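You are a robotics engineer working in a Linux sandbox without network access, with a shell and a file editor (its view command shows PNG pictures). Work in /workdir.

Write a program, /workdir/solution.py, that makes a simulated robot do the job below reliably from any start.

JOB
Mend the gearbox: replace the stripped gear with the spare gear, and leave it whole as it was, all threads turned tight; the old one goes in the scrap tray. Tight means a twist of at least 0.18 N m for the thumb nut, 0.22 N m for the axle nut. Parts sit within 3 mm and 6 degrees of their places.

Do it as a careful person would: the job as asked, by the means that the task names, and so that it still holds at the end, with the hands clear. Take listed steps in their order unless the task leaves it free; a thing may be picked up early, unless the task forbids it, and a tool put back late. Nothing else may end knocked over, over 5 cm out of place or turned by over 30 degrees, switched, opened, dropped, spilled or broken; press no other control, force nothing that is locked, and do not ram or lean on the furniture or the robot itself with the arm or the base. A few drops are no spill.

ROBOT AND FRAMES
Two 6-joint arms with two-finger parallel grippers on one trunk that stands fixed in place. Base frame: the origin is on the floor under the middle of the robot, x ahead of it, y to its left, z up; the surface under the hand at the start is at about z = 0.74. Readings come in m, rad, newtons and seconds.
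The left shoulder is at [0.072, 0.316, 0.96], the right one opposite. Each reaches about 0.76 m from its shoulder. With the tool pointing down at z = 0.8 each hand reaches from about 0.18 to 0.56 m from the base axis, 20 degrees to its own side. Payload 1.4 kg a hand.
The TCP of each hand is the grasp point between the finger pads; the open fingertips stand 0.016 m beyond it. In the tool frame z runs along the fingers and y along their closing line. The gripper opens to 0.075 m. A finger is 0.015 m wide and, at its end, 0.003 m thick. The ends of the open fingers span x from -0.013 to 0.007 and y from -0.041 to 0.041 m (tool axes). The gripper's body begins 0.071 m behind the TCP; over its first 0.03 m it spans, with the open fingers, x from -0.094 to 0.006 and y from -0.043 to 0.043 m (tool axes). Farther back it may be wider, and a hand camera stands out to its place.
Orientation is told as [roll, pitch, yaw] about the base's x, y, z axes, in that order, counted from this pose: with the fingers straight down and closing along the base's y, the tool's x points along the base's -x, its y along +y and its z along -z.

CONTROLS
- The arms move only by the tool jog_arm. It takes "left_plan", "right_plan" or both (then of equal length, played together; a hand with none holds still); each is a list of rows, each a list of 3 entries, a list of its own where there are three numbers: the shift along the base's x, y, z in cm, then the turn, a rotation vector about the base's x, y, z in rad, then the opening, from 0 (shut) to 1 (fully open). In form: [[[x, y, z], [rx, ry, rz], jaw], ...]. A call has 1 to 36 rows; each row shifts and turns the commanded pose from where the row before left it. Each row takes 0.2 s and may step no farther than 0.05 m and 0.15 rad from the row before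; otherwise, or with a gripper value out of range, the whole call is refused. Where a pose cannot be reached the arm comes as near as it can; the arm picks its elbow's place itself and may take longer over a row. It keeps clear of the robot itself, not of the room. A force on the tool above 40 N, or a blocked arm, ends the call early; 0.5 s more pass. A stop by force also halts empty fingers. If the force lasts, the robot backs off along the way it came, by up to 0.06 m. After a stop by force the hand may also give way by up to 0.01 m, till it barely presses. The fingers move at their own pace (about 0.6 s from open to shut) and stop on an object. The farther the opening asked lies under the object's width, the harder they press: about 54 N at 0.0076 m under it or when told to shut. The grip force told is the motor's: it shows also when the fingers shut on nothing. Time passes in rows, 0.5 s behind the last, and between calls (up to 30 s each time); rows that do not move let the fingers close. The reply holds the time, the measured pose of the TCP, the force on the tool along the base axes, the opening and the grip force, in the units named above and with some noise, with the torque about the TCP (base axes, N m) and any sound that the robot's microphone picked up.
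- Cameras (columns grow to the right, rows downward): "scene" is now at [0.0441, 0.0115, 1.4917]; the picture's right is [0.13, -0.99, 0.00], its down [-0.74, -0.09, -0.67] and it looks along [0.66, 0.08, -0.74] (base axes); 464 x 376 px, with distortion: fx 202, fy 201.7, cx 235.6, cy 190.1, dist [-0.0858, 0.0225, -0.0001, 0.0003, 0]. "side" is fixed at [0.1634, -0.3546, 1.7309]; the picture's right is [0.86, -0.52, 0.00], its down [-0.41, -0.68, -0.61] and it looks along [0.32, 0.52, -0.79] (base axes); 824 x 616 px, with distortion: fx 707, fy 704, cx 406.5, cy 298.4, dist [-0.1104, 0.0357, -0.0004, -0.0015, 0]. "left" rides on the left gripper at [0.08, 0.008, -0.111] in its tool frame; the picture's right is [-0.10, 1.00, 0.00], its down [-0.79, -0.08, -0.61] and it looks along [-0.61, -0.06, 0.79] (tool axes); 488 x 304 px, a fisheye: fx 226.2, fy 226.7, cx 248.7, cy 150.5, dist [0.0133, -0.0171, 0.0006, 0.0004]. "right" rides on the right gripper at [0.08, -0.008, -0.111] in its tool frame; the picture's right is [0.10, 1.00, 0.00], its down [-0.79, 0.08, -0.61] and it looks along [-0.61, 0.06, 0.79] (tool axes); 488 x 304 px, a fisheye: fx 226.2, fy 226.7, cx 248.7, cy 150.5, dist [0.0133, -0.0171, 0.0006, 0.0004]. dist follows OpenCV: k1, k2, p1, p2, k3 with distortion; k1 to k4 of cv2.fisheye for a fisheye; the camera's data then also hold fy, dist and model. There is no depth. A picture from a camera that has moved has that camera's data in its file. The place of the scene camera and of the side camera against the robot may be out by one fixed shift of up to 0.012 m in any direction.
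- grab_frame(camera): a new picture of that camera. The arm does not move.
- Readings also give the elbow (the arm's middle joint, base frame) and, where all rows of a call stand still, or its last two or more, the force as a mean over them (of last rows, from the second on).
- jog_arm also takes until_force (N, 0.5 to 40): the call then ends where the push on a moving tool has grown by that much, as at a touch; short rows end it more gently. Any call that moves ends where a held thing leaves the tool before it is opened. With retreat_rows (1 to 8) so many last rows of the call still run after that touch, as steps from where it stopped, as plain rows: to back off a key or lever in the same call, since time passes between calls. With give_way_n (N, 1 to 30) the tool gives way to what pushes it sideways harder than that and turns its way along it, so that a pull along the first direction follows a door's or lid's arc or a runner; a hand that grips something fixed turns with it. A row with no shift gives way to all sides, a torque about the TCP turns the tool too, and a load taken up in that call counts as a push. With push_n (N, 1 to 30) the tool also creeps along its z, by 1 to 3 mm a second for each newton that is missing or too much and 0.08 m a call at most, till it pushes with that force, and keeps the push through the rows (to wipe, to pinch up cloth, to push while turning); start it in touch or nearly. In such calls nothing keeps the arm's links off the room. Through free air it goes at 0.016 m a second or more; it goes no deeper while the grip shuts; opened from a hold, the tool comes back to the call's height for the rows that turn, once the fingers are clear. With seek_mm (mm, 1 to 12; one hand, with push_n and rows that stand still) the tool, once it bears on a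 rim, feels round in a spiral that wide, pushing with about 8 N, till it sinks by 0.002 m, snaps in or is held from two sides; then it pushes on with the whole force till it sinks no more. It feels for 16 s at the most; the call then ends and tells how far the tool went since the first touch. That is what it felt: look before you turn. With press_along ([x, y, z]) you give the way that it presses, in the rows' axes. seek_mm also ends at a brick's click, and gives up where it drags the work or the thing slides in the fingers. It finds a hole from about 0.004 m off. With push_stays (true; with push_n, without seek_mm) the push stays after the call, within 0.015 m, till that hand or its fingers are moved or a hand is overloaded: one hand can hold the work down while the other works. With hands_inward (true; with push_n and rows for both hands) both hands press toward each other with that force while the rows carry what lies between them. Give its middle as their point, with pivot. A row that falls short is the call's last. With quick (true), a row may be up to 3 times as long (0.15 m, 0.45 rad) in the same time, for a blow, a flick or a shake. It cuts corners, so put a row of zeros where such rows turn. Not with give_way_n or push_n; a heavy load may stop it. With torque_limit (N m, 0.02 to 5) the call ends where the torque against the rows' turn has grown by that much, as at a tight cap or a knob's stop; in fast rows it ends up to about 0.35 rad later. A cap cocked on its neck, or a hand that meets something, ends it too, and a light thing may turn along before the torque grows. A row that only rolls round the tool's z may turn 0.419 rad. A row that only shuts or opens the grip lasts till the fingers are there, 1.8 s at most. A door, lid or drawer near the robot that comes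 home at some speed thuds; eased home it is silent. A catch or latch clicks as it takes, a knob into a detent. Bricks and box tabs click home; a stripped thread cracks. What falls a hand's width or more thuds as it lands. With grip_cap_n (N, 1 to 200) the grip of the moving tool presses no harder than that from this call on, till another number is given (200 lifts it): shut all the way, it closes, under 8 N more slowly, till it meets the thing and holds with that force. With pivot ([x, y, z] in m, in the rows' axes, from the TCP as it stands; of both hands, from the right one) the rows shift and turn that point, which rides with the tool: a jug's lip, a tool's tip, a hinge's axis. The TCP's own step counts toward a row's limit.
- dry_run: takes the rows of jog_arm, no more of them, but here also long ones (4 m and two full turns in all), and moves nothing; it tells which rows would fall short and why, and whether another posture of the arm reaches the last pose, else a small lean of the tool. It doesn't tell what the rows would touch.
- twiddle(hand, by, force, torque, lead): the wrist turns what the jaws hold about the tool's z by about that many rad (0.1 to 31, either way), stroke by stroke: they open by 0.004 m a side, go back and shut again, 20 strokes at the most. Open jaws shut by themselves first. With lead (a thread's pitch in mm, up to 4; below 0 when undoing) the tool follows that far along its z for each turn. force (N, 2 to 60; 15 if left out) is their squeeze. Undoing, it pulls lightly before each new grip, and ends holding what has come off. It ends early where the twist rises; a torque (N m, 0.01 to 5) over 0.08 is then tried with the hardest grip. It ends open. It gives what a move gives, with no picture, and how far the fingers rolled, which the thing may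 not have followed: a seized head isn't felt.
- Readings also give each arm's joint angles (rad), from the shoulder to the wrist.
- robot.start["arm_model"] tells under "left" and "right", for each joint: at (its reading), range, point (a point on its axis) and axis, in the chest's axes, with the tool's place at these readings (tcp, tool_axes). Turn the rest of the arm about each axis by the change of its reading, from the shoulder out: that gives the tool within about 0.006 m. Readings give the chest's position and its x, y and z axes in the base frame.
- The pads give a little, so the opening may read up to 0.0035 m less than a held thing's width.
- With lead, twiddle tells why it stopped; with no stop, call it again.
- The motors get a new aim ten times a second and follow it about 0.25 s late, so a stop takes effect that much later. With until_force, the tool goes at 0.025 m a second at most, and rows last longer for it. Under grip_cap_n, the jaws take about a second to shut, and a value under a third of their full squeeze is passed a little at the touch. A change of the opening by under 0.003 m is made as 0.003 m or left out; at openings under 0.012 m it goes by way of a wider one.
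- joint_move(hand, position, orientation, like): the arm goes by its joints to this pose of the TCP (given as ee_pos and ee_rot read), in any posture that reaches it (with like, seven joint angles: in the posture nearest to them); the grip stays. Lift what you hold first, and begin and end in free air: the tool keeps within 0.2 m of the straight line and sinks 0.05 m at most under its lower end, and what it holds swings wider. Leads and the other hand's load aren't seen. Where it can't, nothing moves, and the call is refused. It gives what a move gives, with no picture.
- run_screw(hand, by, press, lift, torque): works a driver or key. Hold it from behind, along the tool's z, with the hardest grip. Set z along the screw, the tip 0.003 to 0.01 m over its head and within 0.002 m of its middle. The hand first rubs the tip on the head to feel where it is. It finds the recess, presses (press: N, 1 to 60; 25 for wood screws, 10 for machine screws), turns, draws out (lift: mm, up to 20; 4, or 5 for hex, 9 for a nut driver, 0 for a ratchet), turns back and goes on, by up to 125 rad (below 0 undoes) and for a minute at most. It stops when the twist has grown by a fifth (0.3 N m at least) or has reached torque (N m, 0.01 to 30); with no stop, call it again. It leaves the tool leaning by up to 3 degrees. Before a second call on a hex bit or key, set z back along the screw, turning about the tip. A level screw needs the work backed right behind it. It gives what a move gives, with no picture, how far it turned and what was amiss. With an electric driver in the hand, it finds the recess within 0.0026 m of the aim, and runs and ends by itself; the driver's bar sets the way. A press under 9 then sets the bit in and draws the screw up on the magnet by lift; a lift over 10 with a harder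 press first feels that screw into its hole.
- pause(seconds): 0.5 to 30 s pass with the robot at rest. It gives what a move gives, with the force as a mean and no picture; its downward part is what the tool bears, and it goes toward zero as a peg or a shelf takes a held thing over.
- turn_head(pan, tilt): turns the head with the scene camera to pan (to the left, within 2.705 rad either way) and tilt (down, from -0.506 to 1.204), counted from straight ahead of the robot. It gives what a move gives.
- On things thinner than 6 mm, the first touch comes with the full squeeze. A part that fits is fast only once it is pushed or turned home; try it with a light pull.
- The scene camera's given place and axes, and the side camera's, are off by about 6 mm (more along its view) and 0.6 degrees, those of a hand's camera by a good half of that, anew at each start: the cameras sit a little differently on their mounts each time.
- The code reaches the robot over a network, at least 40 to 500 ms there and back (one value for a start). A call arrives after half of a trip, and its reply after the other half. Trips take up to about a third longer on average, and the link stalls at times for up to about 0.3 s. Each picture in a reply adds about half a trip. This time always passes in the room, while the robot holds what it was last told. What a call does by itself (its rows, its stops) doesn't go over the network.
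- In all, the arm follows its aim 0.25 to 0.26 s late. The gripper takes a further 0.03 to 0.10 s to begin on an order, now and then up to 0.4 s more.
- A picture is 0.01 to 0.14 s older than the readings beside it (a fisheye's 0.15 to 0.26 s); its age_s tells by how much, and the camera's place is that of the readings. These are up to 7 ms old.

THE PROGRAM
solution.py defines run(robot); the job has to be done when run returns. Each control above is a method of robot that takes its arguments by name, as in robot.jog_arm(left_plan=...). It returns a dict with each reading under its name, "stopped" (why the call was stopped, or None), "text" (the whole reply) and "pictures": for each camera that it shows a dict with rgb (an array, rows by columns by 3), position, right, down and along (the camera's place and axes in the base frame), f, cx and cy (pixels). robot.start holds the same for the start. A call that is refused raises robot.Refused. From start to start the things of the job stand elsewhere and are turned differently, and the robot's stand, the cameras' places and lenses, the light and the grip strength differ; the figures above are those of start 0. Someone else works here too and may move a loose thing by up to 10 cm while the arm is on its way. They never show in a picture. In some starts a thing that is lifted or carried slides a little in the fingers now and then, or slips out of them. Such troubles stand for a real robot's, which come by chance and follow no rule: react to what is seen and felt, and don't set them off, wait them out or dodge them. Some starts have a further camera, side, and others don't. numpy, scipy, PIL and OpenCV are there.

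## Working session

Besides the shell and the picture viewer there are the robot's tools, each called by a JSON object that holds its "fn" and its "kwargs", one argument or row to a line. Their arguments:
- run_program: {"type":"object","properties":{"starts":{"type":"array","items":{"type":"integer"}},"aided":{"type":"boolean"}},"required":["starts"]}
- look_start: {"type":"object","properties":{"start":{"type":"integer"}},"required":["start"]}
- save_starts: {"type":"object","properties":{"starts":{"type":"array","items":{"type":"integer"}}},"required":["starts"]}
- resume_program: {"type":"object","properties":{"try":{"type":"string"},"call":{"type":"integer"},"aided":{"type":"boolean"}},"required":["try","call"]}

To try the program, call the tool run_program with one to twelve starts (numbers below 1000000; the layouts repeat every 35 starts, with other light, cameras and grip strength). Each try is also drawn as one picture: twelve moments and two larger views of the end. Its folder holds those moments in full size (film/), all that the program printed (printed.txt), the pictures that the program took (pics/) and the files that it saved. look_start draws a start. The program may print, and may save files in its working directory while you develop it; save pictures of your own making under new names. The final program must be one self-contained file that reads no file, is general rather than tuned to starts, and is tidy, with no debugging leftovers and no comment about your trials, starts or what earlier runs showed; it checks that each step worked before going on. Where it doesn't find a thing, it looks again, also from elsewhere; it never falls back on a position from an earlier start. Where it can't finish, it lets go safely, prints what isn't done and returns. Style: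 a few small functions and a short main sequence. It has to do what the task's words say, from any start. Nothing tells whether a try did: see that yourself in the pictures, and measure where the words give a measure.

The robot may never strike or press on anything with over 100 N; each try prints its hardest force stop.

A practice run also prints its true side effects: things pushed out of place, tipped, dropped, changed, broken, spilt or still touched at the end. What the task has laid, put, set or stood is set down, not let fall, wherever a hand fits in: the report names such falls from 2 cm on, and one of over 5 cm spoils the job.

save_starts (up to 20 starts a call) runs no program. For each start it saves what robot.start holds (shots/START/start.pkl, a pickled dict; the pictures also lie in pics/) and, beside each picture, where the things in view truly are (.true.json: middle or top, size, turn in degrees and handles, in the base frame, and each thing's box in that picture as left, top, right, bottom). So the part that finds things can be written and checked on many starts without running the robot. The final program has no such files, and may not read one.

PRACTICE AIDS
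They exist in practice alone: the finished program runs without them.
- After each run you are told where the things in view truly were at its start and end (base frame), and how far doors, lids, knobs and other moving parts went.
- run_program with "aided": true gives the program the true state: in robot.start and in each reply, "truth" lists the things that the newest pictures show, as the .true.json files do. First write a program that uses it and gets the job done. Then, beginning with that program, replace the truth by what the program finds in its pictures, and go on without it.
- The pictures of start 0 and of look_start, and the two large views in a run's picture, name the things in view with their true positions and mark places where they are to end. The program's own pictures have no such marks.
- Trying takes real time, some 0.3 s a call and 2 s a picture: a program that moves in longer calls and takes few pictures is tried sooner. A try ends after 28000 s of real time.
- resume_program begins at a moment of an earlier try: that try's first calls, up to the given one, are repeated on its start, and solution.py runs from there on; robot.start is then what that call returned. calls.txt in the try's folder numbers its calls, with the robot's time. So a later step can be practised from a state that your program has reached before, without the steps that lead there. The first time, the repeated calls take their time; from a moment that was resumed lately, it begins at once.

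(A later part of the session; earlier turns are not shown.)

```bash
cd /workdir && cat src/vis.py
```

```text
from collections import namedtuple
from copy import copy
from functools import lru_cache
from itertools import islice, product

import cv2
import numpy as np
from scipy import ndimage
from scipy.spatial.transform import Rotation as Rot


# ---------------------------------------------------------------- poses

def rotation(vector):
    return cv2.Rodrigues(np.asarray(vector, float))[0]


def rotvec(R):
    return Rot.from_matrix(R).as_rotvec()


def pose(p=(0, 0, 0), R=np.eye(3)):
    T = np.eye(4)
    T[:3, :3], T[:3, 3] = R, p
    return T


def upright(p=(0, 0, 0), yaw=0.0):
    return pose(p, rotation([0, 0, yaw]))


def yaw_of(T):
    return np.arctan2(-T[0, 1], T[1, 1])


def apply(T, X):
    return X @ T[:3, :3].T + T[:3, 3]


def inv(T):
    return np.linalg.inv(T)


def norm(v):
    return np.linalg.norm(v, axis=-1)


def unit(v):
    return v / norm(v)[..., None]


def twist(d, pivot):
    """The motion that shifts pivot by d[:3] and turns about it by d[3:]."""
    R = rotation(d[3:])
    return pose(pivot + d[:3] - R @ pivot, R)


def moved(T, d):
    return pose(T[:3, 3] + d[:3], rotation(d[3:]) @ T[:3, :3])


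def difference(A, B):
    """The shift and turn that lead from pose B to pose A."""
    return np.r_[A[:3, 3] - B[:3, 3], rotvec(A[:3, :3] @ B[:3, :3].T)]


def raised(T, dz):
    return pose([0, 0, dz]) @ T


def wrapped(angle, period=2 * np.pi):
    return (angle + period / 2) % period - period / 2


def ramp(x, low, high):
    return np.clip((x - low) / (high - low), 0, 1)


# ---------------------------------------------------------------- pictures

TABLE_Z = 0.74
TABLE_RGB = np.array([105., 135., 155.])
TABLE, RED, YELLOW, BLUE, BLACK, METAL, WHITE, BROWN, BRASS, LIGHT, ANY = range(11)


def sample(image, uv):
    uv = uv.astype(np.float32)
    return cv2.remap(image, uv[..., 0], uv[..., 1], cv2.INTER_LINEAR, borderMode=cv2.BORDER_REPLICATE)


def table_colour(raw):
    px = cv2.GaussianBlur(raw, (0, 0), 2).reshape(-1, 3) + 1
    blue = np.log(px[:, 2] / px[:, 0])
    lit = px[:, 1] > 0.6 * np.percentile(px[:, 1], 75)
    top = np.percentile(blue[lit], 85)
    return np.median(px[lit & (np.abs(blue - top) < 0.08)], 0)


def likeness(rgb):
    """How well each pixel fits each material, from 0 to 1."""
    r, g, b = np.log(np.moveaxis(np.maximum(rgb, 0), -1, 0) + 6)
    light, cool = np.exp(g), b - r
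    red = ramp(r - g, 0.25, 0.55) * ramp(g - b, 0.7, 0.4)
    yellow = ramp(g - b, 0.3, 0.65) * ramp(r - g, 0.75, 0.5)
    blue = ramp(cool, 0.52, 0.75)
    table = ramp(cool, 0.12, 0.27) * ramp(cool, 0.68, 0.52) * ramp(light, 30, 60)
    plain = (1 - red) * (1 - yellow) * (1 - blue)
    black = ramp(light, 100, 65) * plain
    white = ramp(light, 40, 110) * ramp(cool, 0.3, 0.17) * plain
    brown = ramp(-cool, 0.1, 0.35) * (1 - red)
    brass = np.maximum(ramp(-cool, 0.05, 0.4) * ramp(r - g, 0.9, 0.55), 0.3 * black)
    metal, anything = 0.3 + 0.7 * plain, np.ones_like(r)
    return np.stack([table, red, yellow, blue, black, metal, white, brown, brass, 1 - black, anything], -1)


class View:
    """A picture, balanced on the table's colour, with its camera at pose T. free marks the usable pixels."""

    def __init__(self, pic):
        R = np.array([pic['right'], pic['down'], pic['along']]).T
        self.T = pose(pic['position'], Rot.from_matrix(R).as_matrix())
        self.f, self.c = np.array([pic['f'], pic.get('fy', pic['f'])]), np.array([pic['cx'], pic['cy']])
        self.fisheye = pic.get('model') == 'fisheye'
        self.k = np.asarray(pic['dist'], float)[:4 if self.fisheye else 2]
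        raw = pic['rgb'].astype(np.float32)
        self.size = np.array(raw.shape[1::-1])
        self.rgb = cv2.GaussianBlur((raw * (TABLE_RGB / table_colour(raw))).astype(np.float32), (0, 0), 0.6)
        self.dx, self.dy = (cv2.Scharr(self.rgb, cv2.CV_32F, *order) / 32 for order in ((1, 0), (0, 1)))
        self.likeness = likeness(self.rgb)
        v, u = np.indices(raw.shape[:2])
        lit = (cv2.GaussianBlur(raw.max(2), (0, 0), 2) > 8) | (np.hypot(u - self.c[0], v - self.c[1]) < 0.9 * self.f[0])
        self.free = cv2.erode(lit.astype(np.uint8), np.ones((9, 9), np.uint8))

    def bulge(self, a):
        return 1 + sum(k * np.minimum(a, 1.5) ** (2 * i + 2) for i, k in enumerate(self.k))

    def project(self, X):
        P = (X - self.T[:3, 3]) @ self.T[:3, :3]
        r = np.hypot(P[..., 0], P[..., 1]) + 1e-12
        a = np.arctan2(r, P[..., 2]) if self.fisheye else r / np.maximum(P[..., 2], 1e-3)
        return P[..., :2] * (a * self.bulge(a) / r)[..., None] * self.f + self.c

    def rays(self, uv):
        m = (uv - self.c) / self.f
        a = d = norm(m) + 1e-12
        for _ in range(6):
            a = d / self.bulge(a)
        a = a if self.fisheye else np.arctan(a)
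        return np.concatenate([m * (np.sin(a) / d)[..., None], np.cos(a)[..., None]], -1) @ self.T[:3, :3].T

    def pixels(self, uv):
        ij = np.clip(np.round(uv).astype(int), 0, self.size - 1)
        return ij[..., 1], ij[..., 0]

    def is_free(self, uv):
        return np.all((uv > 2) & (uv < self.size - 3), -1) & (self.free[self.pixels(uv)] > 0)


# ---------------------------------------------------------------- shapes

ANGLES = np.linspace(0, 2 * np.pi, 721)


def polar(radius):
    return np.c_[np.cos(ANGLES), np.sin(ANGLES)] * np.reshape(radius, (-1, 1))


def hexagon(flat):
    return flat / np.cos(wrapped(ANGLES, np.pi / 3))


def toothed(count, root, tip):
    return np.interp(np.abs(wrapped(ANGLES * count / (2 * np.pi), 1)), [0.115, 0.305], [tip, root])


def spaced(line, z, step):
    """Evenly spaced points along a level line at height z."""
    length = np.r_[0, np.cumsum(norm(np.diff(line, axis=0)))]
    even = np.linspace(0, length[-1], max(20, int(length[-1] / step)) + 1)
    return np.c_[np.interp(even, length, line[:, 0]), np.interp(even, length, line[:, 1]), np.full(len(even), z)]


class Solid:
    """An upright box (size: a pair of half widths) or tube (size: its radius, or radii by angle), given in mm.

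    edges names those that show well: top, bottom, sides, and the rim of the hole above and underneath."""

    def __init__(self, material, size, z0, z1, edges='tbs', x=0.0, y=0.0, yaw=0.0, bore=0.0):
        self.material, self.edges, self.T = material, edges, upright([x / 1e3, y / 1e3, 0], yaw)
        self.z, self.bore, self.size = np.array([z0, z1]) / 1e3, bore / 1e3, np.array(size) / 1e3
        self.is_box, self.is_round = self.size.size == 2, self.size.size == 1
        self.outline = self.size * [[1, 1], [-1, 1], [-1, -1], [1, -1], [1, 1]] if self.is_box else polar(self.size)
        self.radius = norm(self.outline).max()
        step = 0.002 if self.is_box or self.is_round else 0.0012
        self.rims = [spaced(self.outline, z, step) for z, key in zip(self.z, 'bt') if key in edges]
        self.rims += [spaced(polar(self.bore), z, step) for z, key in zip(self.z, 'uh') if key in edges]
        scales = np.linspace(self.bore / self.radius, 1, int((self.radius - self.bore) / 0.003) + 2)
        rings = [(scale, z) for scale in scales for z in self.z] + [(1, z) for z in np.arange(*self.z, 0.003)[1:]]
        self.points = apply(self.T, np.vstack([spaced(self.outline * scale, z, 0.003) for scale, z in rings]))

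    def hit(self, o, d):
        """The distance along each ray from o to this solid, both in the solid's frame."""
        d = np.where(np.abs(d) < 1e-9, 1e-9, d)
        near, far = np.sort((self.z[:, None] - o[2]) / d[:, 2], 0)
        if self.is_box:
            for i in (0, 1):
                a, b = np.sort((np.array([-1, 1])[:, None] * self.size[i] - o[i]) / d[:, i], 0)
                near, far = np.maximum(near, a), np.minimum(far, b)
        else:
            flat = d[:, 0] ** 2 + d[:, 1] ** 2
            mid = -(d[:, :2] @ o[:2]) / flat
            off = o[:2] @ o[:2] - mid ** 2 * flat
            outer, inner = (np.sqrt(np.maximum(r ** 2 - off, 0) / flat) for r in (self.radius, self.bore))
            near, far = np.maximum(near, mid - outer), np.minimum(far, mid + outer)
            near = np.where(np.abs(near - mid) < inner, mid + inner, near)
        near = np.where((near < far) & (near > 0), near, np.inf)
        if not self.is_box and not self.is_round:
            i = np.flatnonzero(np.isfinite(near))
            t = near[i] + (far[i] - near[i]) * np.linspace(0, 1, 10)[:, None] ** 2
            x, y = o[0] + t * d[i, 0], o[1] + t * d[i, 1]
            inside = np.hypot(x, y) < np.interp(np.arctan2(-y, -x) + np.pi, ANGLES, self.size)
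            near[i] = np.where(inside, t, np.inf).min(0)
        return near

    def lines(self, o):
        """Polylines along the edges that may show from o."""
        if 's' not in self.edges:
            return self.rims
        bearing = unit(self.outline - o[:2]) @ [-o[1], o[0]]
        levels = max(4, int(np.ptp(self.z) / 0.002))
        return self.rims + [np.linspace(np.r_[c, self.z[0]], np.r_[c, self.z[1]], levels)
                            for c in self.outline[[bearing.argmin(), bearing.argmax()]]]


def placed(parts):
    return [(solid, part.T @ solid.T) for part in parts for solid in part.solids]


def cast(parts, origin, rays):
    """The distance to, and the material of, the first solid along each ray."""
    depth, material = np.full(len(rays), np.inf), np.full(len(rays), TABLE)
    for solid, T in placed(parts):
        to = apply(T, np.array([0, 0, solid.z.mean()])) - origin
        close = np.flatnonzero((rays @ to) ** 2 > to @ to - solid.radius ** 2 - np.ptp(solid.z) ** 2 / 4)
        if len(close):
            t = solid.hit((origin - T[:3, 3]) @ T[:3, :3], rays[close] @ T[:3, :3])
            material[close[t < depth[close]]] = solid.material
            depth[close] = np.minimum(depth[close], t)
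    return depth, material


# ---------------------------------------------------------------- laying shapes on a picture's edges

SEEN = 0.4  # the share of its edges from which on a thing counts as seen


def normals(view, X, along):
    """Normals of edge points in the picture, and how many pixels of edge each point stands for."""
    tangent = (view.project(X + 0.05 * along) - view.project(X)) * 20
    return unit(tangent[:, ::-1] * [-1, 1] + 1e-9), norm(tangent)


def visible_edges(view, parts, others):
    """The parts' edge points that show: places, normals, materials either side, weights and owners."""
    eye = view.T[:3, 3]
    lines = [(i, apply(T, line)) for i, part in enumerate(parts) for solid, T in placed([part])
             for line in solid.lines((eye - T[:3, 3]) @ T[:3, :3])]
    X, along = np.vstack([(l[1:] + l[:-1]) / 2 for _, l in lines]), np.vstack([np.diff(l, axis=0) for _, l in lines])
    owner = np.concatenate([np.full(len(l) - 1, i) for i, l in lines])
    uv, (normal, length) = view.project(X), normals(view, X, along)
    i = np.flatnonzero(view.is_free(uv + 2 * normal) & view.is_free(uv - 2 * normal))
    i = i[cast(parts + others, eye, unit(X[i] - eye))[0] > norm(X[i] - eye) - 0.0012]
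    sides = np.array([cast(parts + others, eye, view.rays(uv[i] + s * normal[i]))[1] for s in (-1.8, 1.8)])
    weight = np.minimum(length[i] / 2.5, 1) * np.where(sides[0] == sides[1], 0.4, 1)
    return X[i], normal[i], sides, weight, owner[i]


def find_edges(view, X, normal, sides, reach):
    """The best few edges in the picture across each point: their offsets in pixels, and their scores."""
    s = np.arange(-reach - 2, reach + 2.1, 0.5)
    grid = view.project(X)[:, None] + s[None, :, None] * normal[:, None]
    dx, dy = sample(view.dx, grid), sample(view.dy, grid)
    across = norm(dx * normal[:, :1, None] + dy * normal[:, 1:, None])
    total = np.sqrt((dx ** 2 + dy ** 2).sum(2)) + 1e-3
    free = view.is_free(grid)
    fit = [view.likeness[(*view.pixels(grid), material[:, None])] * free for material in sides]
    here = across[:, 4:-4]
    score = (here >= across[:, 3:-5]) * (here > across[:, 5:-3]) * ramp(here, 2, 14) * (across / total)[:, 4:-4] ** 4
    score *= (0.05 + fit[0][:, :-8]) * (0.05 + fit[1][:, 8:]) * free[:, 4:-4]
    before, after = across[:, 2:-6], across[:, 6:-2]
    offset = s[4:-4] + np.clip(0.5 * (after - before) / np.maximum(2 * here - before - after, 1e-3), -0.5, 0.5)
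    best = np.argsort(-score, 1)[:, :4]
    return np.take_along_axis(offset, best, 1), np.take_along_axis(score, best, 1)


def jacobian(view, X, normal, pivot):
    uv = view.project(X)
    G = np.stack([((view.project(X + 1e-5 * e) - uv) * normal).sum(1) for e in np.eye(3)], 1) / 1e-5
    return np.hstack([G, np.cross(X - pivot, G)])


def match(offset, score, predicted, sigma):
    """How surely each point has an edge near its predicted offset, and where that is."""
    p = score * np.exp(-0.5 * ((offset - predicted[:, None]) / sigma) ** 2)
    total = p.sum(1) + 1e-12
    return total / (total + 0.1), (p * offset).sum(1) / total


def settle(J, edges, weight, slack, so_far, reach):
    """The step that lays the points on the edges found, trusting ever nearer ones only; and how surely each lies."""
    step = np.zeros(len(slack))
    for sigma in np.repeat(np.geomspace(reach / 2, 0.6, 6), 3):
        sure, target = match(*edges, J @ step, sigma)
        Jw = J.T * sure * weight / (sigma ** 2 + 1)
        step = np.linalg.solve(Jw @ J + np.diag(slack ** -2), Jw @ target - so_far / slack ** 2)
    return step, sure


def align(view, parts, others, pivot, slack, reach=(8, 3, 2), held=None):
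    """Move the camera (about pivot) and the parts, each within its slack, till the parts' edges lie on the picture's.

    held moves with the camera. Notes in each part how much of its edges should show and what share was found."""
    if not parts:
        return
    slack = np.concatenate([slack] + [part.slack for part in parts]) + 1e-6
    so_far = np.zeros(len(slack))
    for part in parts:
        part.shown = part.found = 0.0
    for r in reach:
        X, normal, sides, weight, owner = visible_edges(view, parts, others + [held] * bool(held))
        if len(X) < 8:
            return
        J = np.zeros((len(X), 1 + len(parts), 6))
        J[:, 0] = -jacobian(view, X, normal, pivot)
        J[range(len(X)), 1 + owner] = jacobian(view, X, normal, np.array([part.T[:3, 3] for part in parts])[owner])
        step, sure = settle(J.reshape(len(X), -1), find_edges(view, X, normal, sides, r), weight, slack, so_far, r)
        so_far += step
        for thing in [view] + [held] * bool(held):
            thing.T = twist(step[:6], pivot) @ thing.T
        for i, (part, d) in enumerate(zip(parts, step[6:].reshape(-1, 6))):
            part.T, part.shown = moved(part.T, d), weight[owner == i].sum()
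            part.found = (sure * weight)[owner == i].sum() / (part.shown + 1)


def lay_on(view, part, others, slack, reach=(8, 3, 2)):
    """Fit one part to a picture whose camera is placed already."""
    part.slack = slack
    align(view, [part], others, view.T[:3, 3], np.zeros(6), reach)


def swivelled(view, parts):
    """The camera's pose, panned and tilted to where the parts best cover their own colours in the picture."""
    eye, rays = view.T[:3, 3], view.rays(np.argwhere(view.free[::4, ::4])[:, ::-1] * 4.0)
    material = cast(parts, eye, rays)[1]
    rays, material = rays[material != TABLE], material[material != TABLE]
    evidence = view.likeness * (1 - view.likeness[..., :1])
    turns = [rotation(view.T[:3, :2] @ angles) for angles in product(np.linspace(-0.14, 0.14, 29), repeat=2)]
    R = max(turns, key=lambda R: evidence[(*view.pixels(view.project(eye + rays @ R)), material)].sum())
    return pose(eye, R @ view.T[:3, :3])


def agreement(view, part, others):
    """The share of a part's edges that the picture has where the part is thought to be."""
    X, normal, sides, weight, _ = visible_edges(view, [part], others)
    if len(X) < 8:
        return 0.0
    return match(*find_edges(view, X, normal, sides, 2), np.zeros(len(X)), 1.0)[0] @ weight / (weight.sum() + 1)


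def find_turn(view, part, others):
    """Turn a part about its axis to where its teeth, lobes or holes fit the picture clearly better, if anywhere."""
    step = np.pi if part.is_long else 0.0015 / part.radius
    start, turns, scores = part.T, wrapped(np.arange(0, part.period - 1e-6, step), part.period), []
    for turn in turns:
        part.T = start @ upright(yaw=turn)
        scores.append(agreement(view, part, others) - 0.03 * (abs(turn) > 0.1))
    part.T = start @ upright(yaw=turns[np.argmax(scores)]) if scores else start


def examine(view, part, guesses, others, slack):
    """Fit a part from the best of some guesses at its pose, the first being the likeliest; whether it shows."""
    fits = []
    for guess in guesses:
        part.T = guess
        lay_on(view, part, others, slack)
        strain = np.sum(((part.T - guess)[:3, 3] / (slack[:3] + 1e-4)) ** 2)
        fits.append((part.found - 0.02 * strain - 0.05 * bool(fits), part.T))
        if fits[-1][0] > 0.55 and strain < 2:
            break
    part.T = max(fits, key=lambda fit: fit[0])[1]
    if not part.is_long:
        find_turn(view, part, others)
    lay_on(view, part, others, slack / 2, (3, 2))
    return part.found > SEEN and part.shown > 15


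# ---------------------------------------------------------------- finding things

STEP = 0.003


def square(half):
    n = int(half / STEP)
    return np.moveaxis(np.mgrid[-n:n + 1, -n:n + 1], 0, -1) * STEP


def footprint(part, yaw):
    """The part's materials as seen from above, the cells that show it, and a ring of cells around it."""
    gap = 0.003 + np.ptp(part.solids[0].z) / 2
    cells, known = square(part.radius + gap + 0.012), part.T
    part.T = upright(yaw=yaw)
    rays = unit(np.insert(cells.reshape(-1, 2), 2, -10.0, 1))
    material = cast([part], np.array([0, 0, 10.0]), rays)[1].reshape(cells.shape[:2])
    part.T, away = known, ndimage.distance_transform_edt(~ndimage.binary_fill_holes(material != TABLE)) * STEP
    return material, material != TABLE, (away > gap) & (away < gap + 0.01)


def likely_poses(view, part, centre, span, others, backdrop=TABLE):
    """Scores and upright poses, level with centre and within span of it, where the picture looks most like the part."""
    middle, eye = part.solids[0].z.mean() + 0.003, view.T[:3, 3]
    grid = np.insert(square(span + part.radius), 2, middle, 2) + centre
    uv, hidden = view.project(grid), np.isfinite(cast(others, eye, unit(grid - eye).reshape(-1, 3))[0])
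    free = (view.is_free(uv) & ~hidden.reshape(grid.shape[:2])).astype(np.float32)
    like = view.likeness[view.pixels(uv)] * free[..., None]
    like[..., 1:ANY] *= 1 - like[..., :1]
    total = lambda image, cells: cv2.filter2D(image, -1, cells.astype(np.float32), borderType=cv2.BORDER_CONSTANT)
    yaws, scores = np.arange(16 if part.is_long else 1) * np.pi / 16, []
    for yaw in yaws:
        material, inside, ring = footprint(part, yaw)
        fit = sum(total(like[..., m], material == m) for m in np.unique(material[inside]))
        around = total(like[..., backdrop], ring) / (total(free, ring) * 0.8 + ring.sum() * 0.2)
        scores.append(fit / (total(free, inside) * 0.6 + inside.sum() * 0.4) * around ** 2)
    best, turn = np.max(scores, 0), yaws[np.argmax(scores, 0)]
    peaks = np.argwhere((best == ndimage.maximum_filter(best, 15)) & (best > 0.12))
    peaks = [tuple(ij) for ij in peaks if all(norm(grid[tuple(ij)][:2] - p.T[:2, 3]) > 0.02 for p in others)]
    peaks = sorted(peaks, key=lambda ij: -best[ij])[:3]
    return [(best[ij], upright(grid[ij] - [0, 0, middle], turn[ij])) for ij in peaks]


def is_bare(view, X, others):
    """Whether the picture shows plain table under the points X, as far as the known things let it be seen."""
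    under = view.project(X * [1, 1, 0] + [0, 0, TABLE_Z])
    region = cv2.fillPoly(np.zeros_like(view.free), [cv2.convexHull(np.round(under).astype(np.int32))], 1)
    odd = cv2.dilate(region, np.ones((13, 13))) * view.free * (view.likeness[..., TABLE] < 0.3)
    rows, columns = np.nonzero(odd)
    odd[rows, columns] = np.isinf(cast(others, view.T[:3, 3], view.rays(np.c_[columns, rows].astype(float)))[0])
    return ndimage.binary_opening(odd, np.ones((7, 7))).sum() < 100


def stray_places(view, part, others):
    """Places, on the table or on other things, where the picture has a part's colour that nothing known explains."""
    eye, body = view.T[:3, 3], part.solids[0]
    rays = view.rays(np.argwhere(np.ones_like(view.free))[:, ::-1].astype(float))
    depth, expected = cast(others, eye, rays)
    depth = np.minimum(depth, (eye[2] - TABLE_Z) / np.maximum(-rays[:, 2], 0.1))
    like = view.likeness.reshape(len(rays), -1)
    odd = like[:, body.material] * (1 - like[range(len(rays)), expected]) * (1 - like[:, TABLE])
    blobs = ndimage.label(ndimage.binary_opening(odd.reshape(view.free.shape) * view.free > 0.4, np.ones((3, 3))))[0]
    for pixels in ndimage.value_indices(blobs.ravel(), ignore_value=0).values():
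        distance, ray = np.percentile(depth[pixels], 20), unit(rays[pixels].mean(0))
        if 0.15 < len(pixels[0]) * (distance / view.f[0]) ** 2 / cv2.contourArea(body.outline.astype(np.float32)) < 2.5:
            yield eye + ray * (distance + part.middle[2] / ray[2])


def colour_gain(view, part, others):
    """By how much the part's outline holds its own colours rather than those of what would show without it."""
    eye, uv = view.T[:3, 3], view.project(apply(part.T, part.points[::5]))
    uv = uv[view.is_free(uv)]
    (near, own), (far, other) = (cast(things, eye, view.rays(uv)) for things in ([part], others))
    like, shows = view.likeness[view.pixels(uv)], np.flatnonzero(near < far)
    return (like[shows, own[shows]] - like[shows, other[shows]]).sum() / (len(shows) + 5)


def lies(part, middle):
    """Poses, upright and upside down first, in which a part may lie about its middle."""
    turns = np.arange(8 if part.is_long else 1) * np.pi / 8
    for tilt, count in zip(np.radians([0, 180, 35, 65, 90, 115, 145]), (1, 1, 6, 8, 12, 8, 6)):
        for angles in product(np.arange(count) * 2 * np.pi / count, [tilt], turns):
            yield pose(middle, Rot.from_euler('ZYZ', angles).as_matrix()) @ pose(-part.middle)


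def fit_lie(views, part, T, others, slack, reach):
    """Fit a part to each picture in turn, beginning at T; its score, its pose and whether the pictures bear it out."""
    part.T, scores = T, []
    for view in views:
        ray, gap = part.T[:3, 3] - view.T[:3, 3], apply(part.T, part.points)[:, 2].min() - TABLE_Z
        if gap < 0.02:
            part.T = pose(-ray * gap / ray[2]) @ part.T
        lay_on(view, part, others, np.repeat(slack, 3), reach)
        scores.append((part.found, np.sqrt(part.shown), colour_gain(view, part, others)))
    found, size, colour = np.transpose(scores)
    return (found * size) @ (1 + colour), part.T, found.mean() > 0.35 and colour.max() > 0.3


def find_lie(views, part, p, others):
    """The pose of a part that lies in any way near p, if these pictures show it."""
    fits = []
    for view in views:
        q = min(stray_places(view, part, others), key=lambda q: norm(q - p), default=p + 1)
        if norm(q - p) < 0.05:
            reach = (int(max(4, 0.35 * view.f[0] * part.radius / norm(q - view.T[:3, 3]))), 4, 2)
            rough = [fit_lie([view], part, T, others, (0.005, 0.2), reach) for T in lies(part, q)]
            for _, part.T, _ in rough[:2] + sorted(rough[2:], key=lambda fit: -fit[0])[:6]:
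                find_turn(view, part, others)
                T = fit_lie(views, part, part.T, others, (0.003, 0.1), (4, 2))[1]
                fits.append(fit_lie(views, part, T, others, (0.002, 0.05), (3, 2)))
    _, T, borne_out = max(fits, key=lambda fit: fit[0], default=(0, None, False))
    return T if borne_out else None
```

```bash
cd /workdir && cat src/parts.py; cat dev.py; cat tmp/harness_full.py
```

```text
from vis import *


# ---------------------------------------------------------------- the things of the job (sizes in mm)

class Part:
    """A rigid thing. T is its pose, slack how far that may be out, period the turn after which it looks the same.

    seat is its place in the gearbox (y, z, yaw in degrees); grip is how it is held there: the height of the TCP
    over its foot, its width between the fingers, the opening to come with and the hand's yaw in degrees.
    clear is the height of the pin it goes over; mesh names the part that sets its turn, with the ratio;
    thread is a nut's pitch, its length of thread and the span of yaws, in degrees, that leave the hand room.
    waists are where else it can be held: height, width, and the angle of the closing line to its faces."""

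    def __init__(self, name, solids, period=0, seat=(0, 0, 0), grip=(0, 0, 0, 0), clear=0, mesh=None,
                 thread=(0, 0, 0, 0), weight=0.4, reversible=False, waists=()):
        self.name, self.solids, self.period, self.weight = name, solids, np.radians(period), weight
        self.seat = upright([0, seat[0] / 1e3, seat[1] / 1e3], np.radians(seat[2]))
        self.grip_z, self.width, self.opening = np.array(grip[:3]) / 1e3
        self.hand_yaw, self.clear = np.radians(grip[3]), clear / 1e3
        self.mesh, self.pitch, self.run, self.sweep = mesh, thread[0] / 1e3, thread[1] / 1e3, thread[2:]
        self.radius = max(solid.radius + norm(solid.T[:3, 3]) for solid in solids)
        self.height, self.is_long = max(solid.z[1] for solid in solids), period >= 180
        self.points = np.vstack([solid.points for solid in solids])
        self.middle, self.reversible = self.points.mean(0), reversible
        self.hull = self.points[::len(self.points) // 500 + 1]
        self.waists = [(min(self.grip_z - 0.008, self.height - 0.005), self.width, 0), *waists,
                       (self.height / 2, self.height, np.pi / 2)]
        self.T, self.slack, self.shown, self.found, self.upset = None, np.zeros(6), 0.0, 0.0, False
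        self.lean, self.span = 0.0, None

    def stand_in(self, T):
        """A copy of the part, at another pose."""
        twin = copy(self)
        twin.T = T
        return twin


PIN_Y, PINION_Y, STUDS_Y, BRIDGE_Y = -42.9, -83.2, (47.7, -113.0), -32.6


def frame_solids():
    """What never comes off, with the origin on the table under the axle."""
    solids = [Solid(METAL, (36.9, 93.9), 22, 28.9, 't', y=-32.5),
              Solid(BRASS, 10.8, 28.9, 48), Solid(METAL, 5.85, 48, 132.7), Solid(METAL, 3.75, 132.7, 152.4, 'ts'),
              Solid(BRASS, 9, 28.9, 31, 'tb', y=PIN_Y), Solid(METAL, 3.65, 31, 71.1, y=PIN_Y)]
    for foot, leg, screw in ((-131.8, -121, -136.7), (66.3, 56, 71.4)):
        solids += [Solid(BLACK, (34.7, 15), 0, 1.6, 't', y=foot), Solid(BLACK, (34.7, 5), 0, 22, '', y=leg)]
        solids += [Solid(METAL, 3.7, 2, 3, 't', x, screw) for x in (-21.8, 21.8)]
    for y in STUDS_Y:
        solids += [Solid(BRASS, hexagon(6.26), 28.9, 64, y=y, yaw=0.54), Solid(METAL, 2.9, 64, 84, 'ts', y=y)]
    return solids


def gear(name, material):
    return Part(name, [Solid(material, toothed(20, 22.3, 27.3), 0, 11.5, 'tu', bore=4.2),
                       Solid(material, toothed(10, 9.55, 14.6), 11.5, 28.7, 'th', bore=4.2)],
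                36, (PIN_Y, 32, -90), (32, 27, 48, -54), 71, ('pinion', -12 / 20), waists=[(0.007, 0.053, 0)])


def thumb_nut(name, y, sweep):
    return Part(name, [Solid(BRASS, 13.2, 4.7, 15, 'tbsh', bore=3.1), Solid(BRASS, 7, 0, 4.7, 'bu', bore=3.1),
                       Solid(ANY, 3.1, 0.3, 14.7, '')],
                0, (y, 74, 0), (20, 25, 41, 0), 84, thread=(1, 6.2, *sweep))


def make_parts():
    holes = [Solid(ANY, r, 10, 10.05, 't', y=y - BRIDGE_Y)
             for r, y in ((13.7, 0), (4.9, PIN_Y), (3.3, STUDS_Y[0]), (3.3, STUDS_Y[1]))]
    spokes = [Solid(YELLOW, (2.8, 44.8), 4, 20.4, 't', yaw=k * np.pi / 3) for k in range(3)]
    rounded = (np.abs(polar(1) / [65, 55]) ** 11).sum(1) ** (-1 / 11)
    parts = [
        Part('frame', frame_solids()),
        Part('pinion', [Solid(BRASS, toothed(12, 12, 16.7), 0, 11.9, 't'), Solid(METAL, 3.6, 11.9, 12.4, 't')],
             30, (PINION_Y, 32, 15)),
        gear('stripped gear', BROWN),
        gear('spare gear', WHITE),
        Part('output gear', [Solid(METAL, toothed(24, 27, 31.8), 0, 10.6, 'tbs', yaw=np.pi / 24),
                             Solid(BLACK, 12.74, 10.6, 48),
                             Solid(BLACK, hexagon(9.36), 48, 77.1, 'tsh', yaw=np.pi / 2, bore=6.5)],
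             60, (0, 48, 0), (44, 24.5, 45, 90), 152.4, ('spare gear', -10 / 24), weight=1.3),
        Part('bridge', [Solid(RED, (20.9, 94.2), 0.7, 10)] + holes,
             360, (BRIDGE_Y, 64, 0), (17, 41, 62, -90), 152.4, weight=1.6, reversible=True),
        thumb_nut('near thumb nut', STUDS_Y[1], (-100, 100)),
        thumb_nut('far thumb nut', STUDS_Y[0], (40, 115)),
        Part('wheel', [Solid(YELLOW, 48.9, 0, 24.4, 'th', bore=44.8), Solid(BLACK, 59.85, 6, 20.5, bore=48.9),
                       Solid(YELLOW, 18.8, 0, 36.5, 'ts'), Solid(ANY, hexagon(9.92), 36.5, 36.55, 't', yaw=np.pi / 2)]
             + spokes, 60, (0, 96, 0), (41, 37, 56, -90), 152.4, ('output gear', 1), weight=2.0),
        Part('spacer', [Solid(METAL, 14.95, 0, 9, 'tbshu', bore=4.76)],
             0, (0, 133.3, 0), (18, 29, 50, 90), 152.4, reversible=True),
        Part('axle nut', [Solid(BLUE, 18 + 1.7 * np.cos(5 * ANGLES), 5.7, 18.7, 'tb'), Solid(BLUE, 14, 0, 5.7, 'b'),
                          Solid(ANY, 5.8, -0.05, 18.75, 'tb')],
             72, (0, 142, -18), (19, 36, 58, 0), 152.4, thread=(1.25, 7.7, -115, 115)),
        Part('tray', [Solid(RED, rounded, 0, 28)], 180)]
    return {part.name: part for part in parts}
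"""development helpers: logging, checkpoints"""
import sys,pickle,os,time
sys.path.insert(0,'/workdir/src')
import numpy as np
np.set_printoptions(precision=1,suppress=True,linewidth=220)
TRUE={'wheel':'drive wheel','near thumb nut':'thumb nut','far thumb nut':'thumb nut','bridge':'bearing bridge','tray':'scrap tray'}
class Logged:
    def __init__(s,robot,n=0): s.r=robot;s.start=robot.start;s.Refused=robot.Refused;s.log=[];s.n=n;s.views=[];s.truth=None;s.last=None
    def __getattr__(s,name):
        if name.startswith('__'): raise AttributeError(name)
        def f(**k):
            r=getattr(s.r,name)(**k);s.n+=1;s.log.append(pickle.dumps((s.n,name,k,{a:b for a,b in r.items() if a!='pictures'})))
            if r.get('pictures'): s.pic=list(r['pictures'].values())[0]
            if 'time_s' in r and 'left_ee_pos' in r: s.last=r
            if r.get('truth'): s.truth=r['truth']
            return r
        return f
def extra(r):
    return ' | '.join(l for l in r['text'].split('\n') if not l.startswith(('left_','right_','chest','head','time_s','left joints allow','right joints allow')))
def attach(b,robot): b.robot=b.left.robot=b.right.robot=robot
def save(b,tag=''):
    r=b.robot;attach(b,None);pickle.dump((b,r.n),open(f'state_{r.n}.pkl','wb'));attach(b,r);print('checkpoint',tag,r.n)
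def load(robot,path):
    b,n=pickle.load(open('/workdir/runs/'+path,'rb'));attach(b,Logged(robot,n))
    import parts
    for k,p in parts.make_parts().items():
        o=b.parts[k].__dict__
        o.update({a:v for a,v in p.__dict__.items() if a not in('T','slack','shown','found','lean','span','upset')})
    if 'left_ee_pos' in robot.start: b.left.read(robot.start);b.right.read(robot.start)
    return b
def packed(pic):
    import cv2
    return dict(pic,rgb=cv2.imencode('.jpg',pic['rgb'][...,::-1],[cv2.IMWRITE_JPEG_QUALITY,95,cv2.IMWRITE_JPEG_SAMPLING_FACTOR,cv2.IMWRITE_JPEG_SAMPLING_FACTOR_444])[1])
def record(b,arm,view,tag=''):
    b.robot.views.append(dict(n=b.robot.n,tag=tag,pic=packed(b.robot.pic),T=view.T,tool=arm.tool,side=arm.side,mount=arm.mount,width=arm.width,poses={k:p.T for k,p in b.parts.items()},
        mounted=[p.name for p in b.mounted],held=b.held and b.held.name,found={k:(p.shown,p.found) for k,p in b.parts.items()},truth=b.robot.truth))
def truth(b,name):
    return [(np.array(t.get('centre',t.get('top')))*1e3,t.get('yaw'),t.get('tilt')) for t in (b.robot.truth or []) if t['name']==TRUE.get(name,name)]
def dump(b): pickle.dump((b.robot.log,b.robot.views),open('log.pkl','wb'))
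def trace(b):
    """print and record every fit and every move"""
    import bench,arm as A
    def short(b,arm):
        s=''
        if b.held:
            T=arm.tool@b.in_hand;d=A.difference(T,b.seat(b.held))*1e3
            s=' off %s'%d if A.norm(d[:2])<15 else ' at %s'%(T[:3,3]*1e3)
        else: s=' tcp %s yaw %.0f'%((arm.tool[:3,3]-(b.frame.T[:3,3] if b.frame.T is not None else 0))*1e3,np.degrees(A.yaw_of(arm.tool)))
        return s
    if getattr(bench.Bench,'traced',0): return
    bench.Bench.traced=1
    fit0,move0,nudge0,grip0=bench.Bench.fit,bench.Bench.move,A.Arm.nudge,A.Arm.grip
    head=lambda:'%d t%.0f'%(b.robot.n,b.robot.last['time_s'] if b.robot.last else 0)
    def fit(s,view,arm,part=None,*a,**k):
        fit0(s,view,arm,part,*a,**k)
        if s.robot.views and s.robot.views[-1]['n']==s.robot.n: s.robot.views.pop()
        record(s,arm,view,s.held.name if s.held else part.name if part else '')
        g=s.gearbox_found() if arm is s.left else None
        print(head(),' fit',arm.side[0],'err',arm.error*1e3,'box %s'%(g and round(g,2)),*['%s %d/%.2f'%(p.name,p.shown,p.found) for p in(part,s.held) if p],
              ('hand %s %s'%(s.in_hand[:3,3]*1e3,s.in_hand[:2,2]*1e3)+short(s,arm) if s.held else ''),(part.T[:2,3]*1e3,round(np.degrees(A.yaw_of(part.T)))) if part else '',truth(s,(part or s.held).name) if part or s.held else '')
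    def move(s,arm,*p,**k):
        try: move0(s,arm,*p,**k)
        finally: print(head(),' move',arm.side[0],short(s,arm),'miss',(arm.tool[:3,3]-p[-1][:3,3])*1e3,'F',arm.force,'w %.1f'%(arm.width*1e3),extra(s.robot.last)[:150])
    def nudge(arm,sh): nudge0(arm,sh);print(head(),' nudge',sh[:2]*1e3,short(b,arm))
    def grip(arm,o,**k): grip0(arm,o,**k);print(head(),' grip %.0f w %.1f'%(o*1e3,arm.width*1e3),short(b,arm),extra(b.robot.last)[:150])
    bench.Bench.fit,bench.Bench.move,A.Arm.nudge,A.Arm.grip=fit,move,nudge,grip
def steps(b,job):
    """print and checkpoint around the job's steps"""
    import arm as A,bench as B
    if getattr(job,'wrapped_steps',0): return
    job.wrapped_steps=1
    def show(r):
        if isinstance(r,job.Grasp): return '%s %s yaw %.0f lean %.0f w %.0f %s'%(r.arm.side,r.tool[:3,3]*1e3,np.degrees(A.yaw_of(r.tool)),np.degrees(A.lean_of(r.tool)),r.width*1e3,r.as_wished)
        if isinstance(r,np.ndarray) and r.shape==(4,4): return '%s up %s yaw %.0f'%(r[:3,3]*1e3,r[:3,2].round(2)*100,np.degrees(A.yaw_of(r)))
        return r
    def wrap(name,keep=False,result=False):
        f=getattr(job,name)
        def g(*a,**k):
            ps=[x for x in a if hasattr(x,'name')]
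            if not result or name in('inspect',): print('>>',name,*[x.name for x in ps],flush=True)
            c=time.process_time();r=f(*a,**k);c=time.process_time()-c
            if keep:
                save(b,name+' '+' '.join(x.name for x in ps));print('   real time',time.strftime('%H:%M:%S'),*[(x.name,x.T is not None and x.T[:3,3]*1e3,truth(b,x.name)) for x in ps])
            elif result: print('<<',name,show(r),'cpu %.1f'%c if c>1 else '',*([show(ps[0].T),truth(b,ps[0].name)] if name in('inspect','is_in_tray') else []),flush=True)
            if name in('is_bare','is_in_tray','inspect'): b.robot.views[-1]['tag']+=' %s %s'%(name,r)
            return r
        setattr(job,name,g)
    for n in('survey','put_aside','scrap','put_on'): wrap(n,True)
    for n in('find_gearbox','square_up','fetch','park','pecks','free_hands','lift_off','note_turn','withdraw','stray_poses','upright_poses'): wrap(n)
    for n in('sight','height_on_pin','tighten','inspect','makeshift','is_bare','is_in_tray','set_down','free_spot','hover_over'): wrap(n,result=True)
    s0,c0,h0,o0=job.stroke,A.Arm.calibrate,B.Bench.check_hold,B.Bench.overview
    def stroke(bench,part,*a,**k):
        arm=bench.left;z=arm.tool[2,3];r=s0(bench,part,*a,**k)
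        print(b.robot.n,' stroke yaw %.0f rise %.1f h %.1f'%(np.degrees(A.yaw_of(arm.tool)),(arm.tool[2,3]-z)*1e3,(part.T-b.seat(part))[2,3]*1e3),'nut',(A.inv(arm.tool)@part.T)[:3,3]*1e3,'F',arm.force,'Mz %.2f w %.1f'%(arm.torque[2],arm.width*1e3),extra(b.robot.last)[:70],[(float(t[0][2]),t[1]) for t in truth(b,part.name) if A.norm(t[0][:2]/1e3-part.T[:2,3])<.02]);return r
    def calibrate(arm):
        r=c0(arm);print(b.robot.n,' calibrate',arm.side,round(r,2),A.difference(arm.mount,A.MOUNTS[arm.side])*1e3);return r
    def check_hold(bench,arm,*a):
        v=h0(bench,arm,*a);p=b.held;T=arm.tool@b.in_hand
        b.robot.views.pop();record(b,arm,v,p.name)
        d=A.difference(T,b.seat(p))*1e3
        print('   hold',p.name,'%d/%.2f'%(p.shown,p.found),b.in_hand[:3,3]*1e3,b.in_hand[:2,2]*1e3,*(('off',d) if A.norm(d[:2])<15 else ('at',T[:3,3]*1e3)),round(np.degrees(A.yaw_of(T))),truth(b,p.name));return v
    def overview(bench):
        v=o0(bench);record(b,b.left,v,'scene');b.robot.views[-1]['side']='scene';return v
    w0=job.comes_away
    def comes_away(arm):
        z=arm.tool[2,3];r=w0(arm);print(b.robot.n,' pull',r,'rise %.1f'%((arm.tool[2,3]-z)*1e3),arm.force);return r
    job.comes_away,job.stroke,A.Arm.calibrate,B.Bench.check_hold,B.Bench.overview=comes_away,stroke,calibrate,check_hold,overview
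def harness(b,job,main):
    out,sys.stdout=sys.stdout,open('trace.txt','w',buffering=1)
    trace(b);steps(b,job)
    try: main()
    finally:
        dump(b);sys.stdout=out
        for l in open('trace.txt'):
            if l.startswith(('Trouble','Not done','For now')): print(l[:110].strip())
import sys;sys.path.insert(0,'/workdir')
from dev import *
import job
def run(robot):
    b=job.Bench(Logged(robot))
    harness(b,job,lambda:job.finish(b,job.mend(b)))
```

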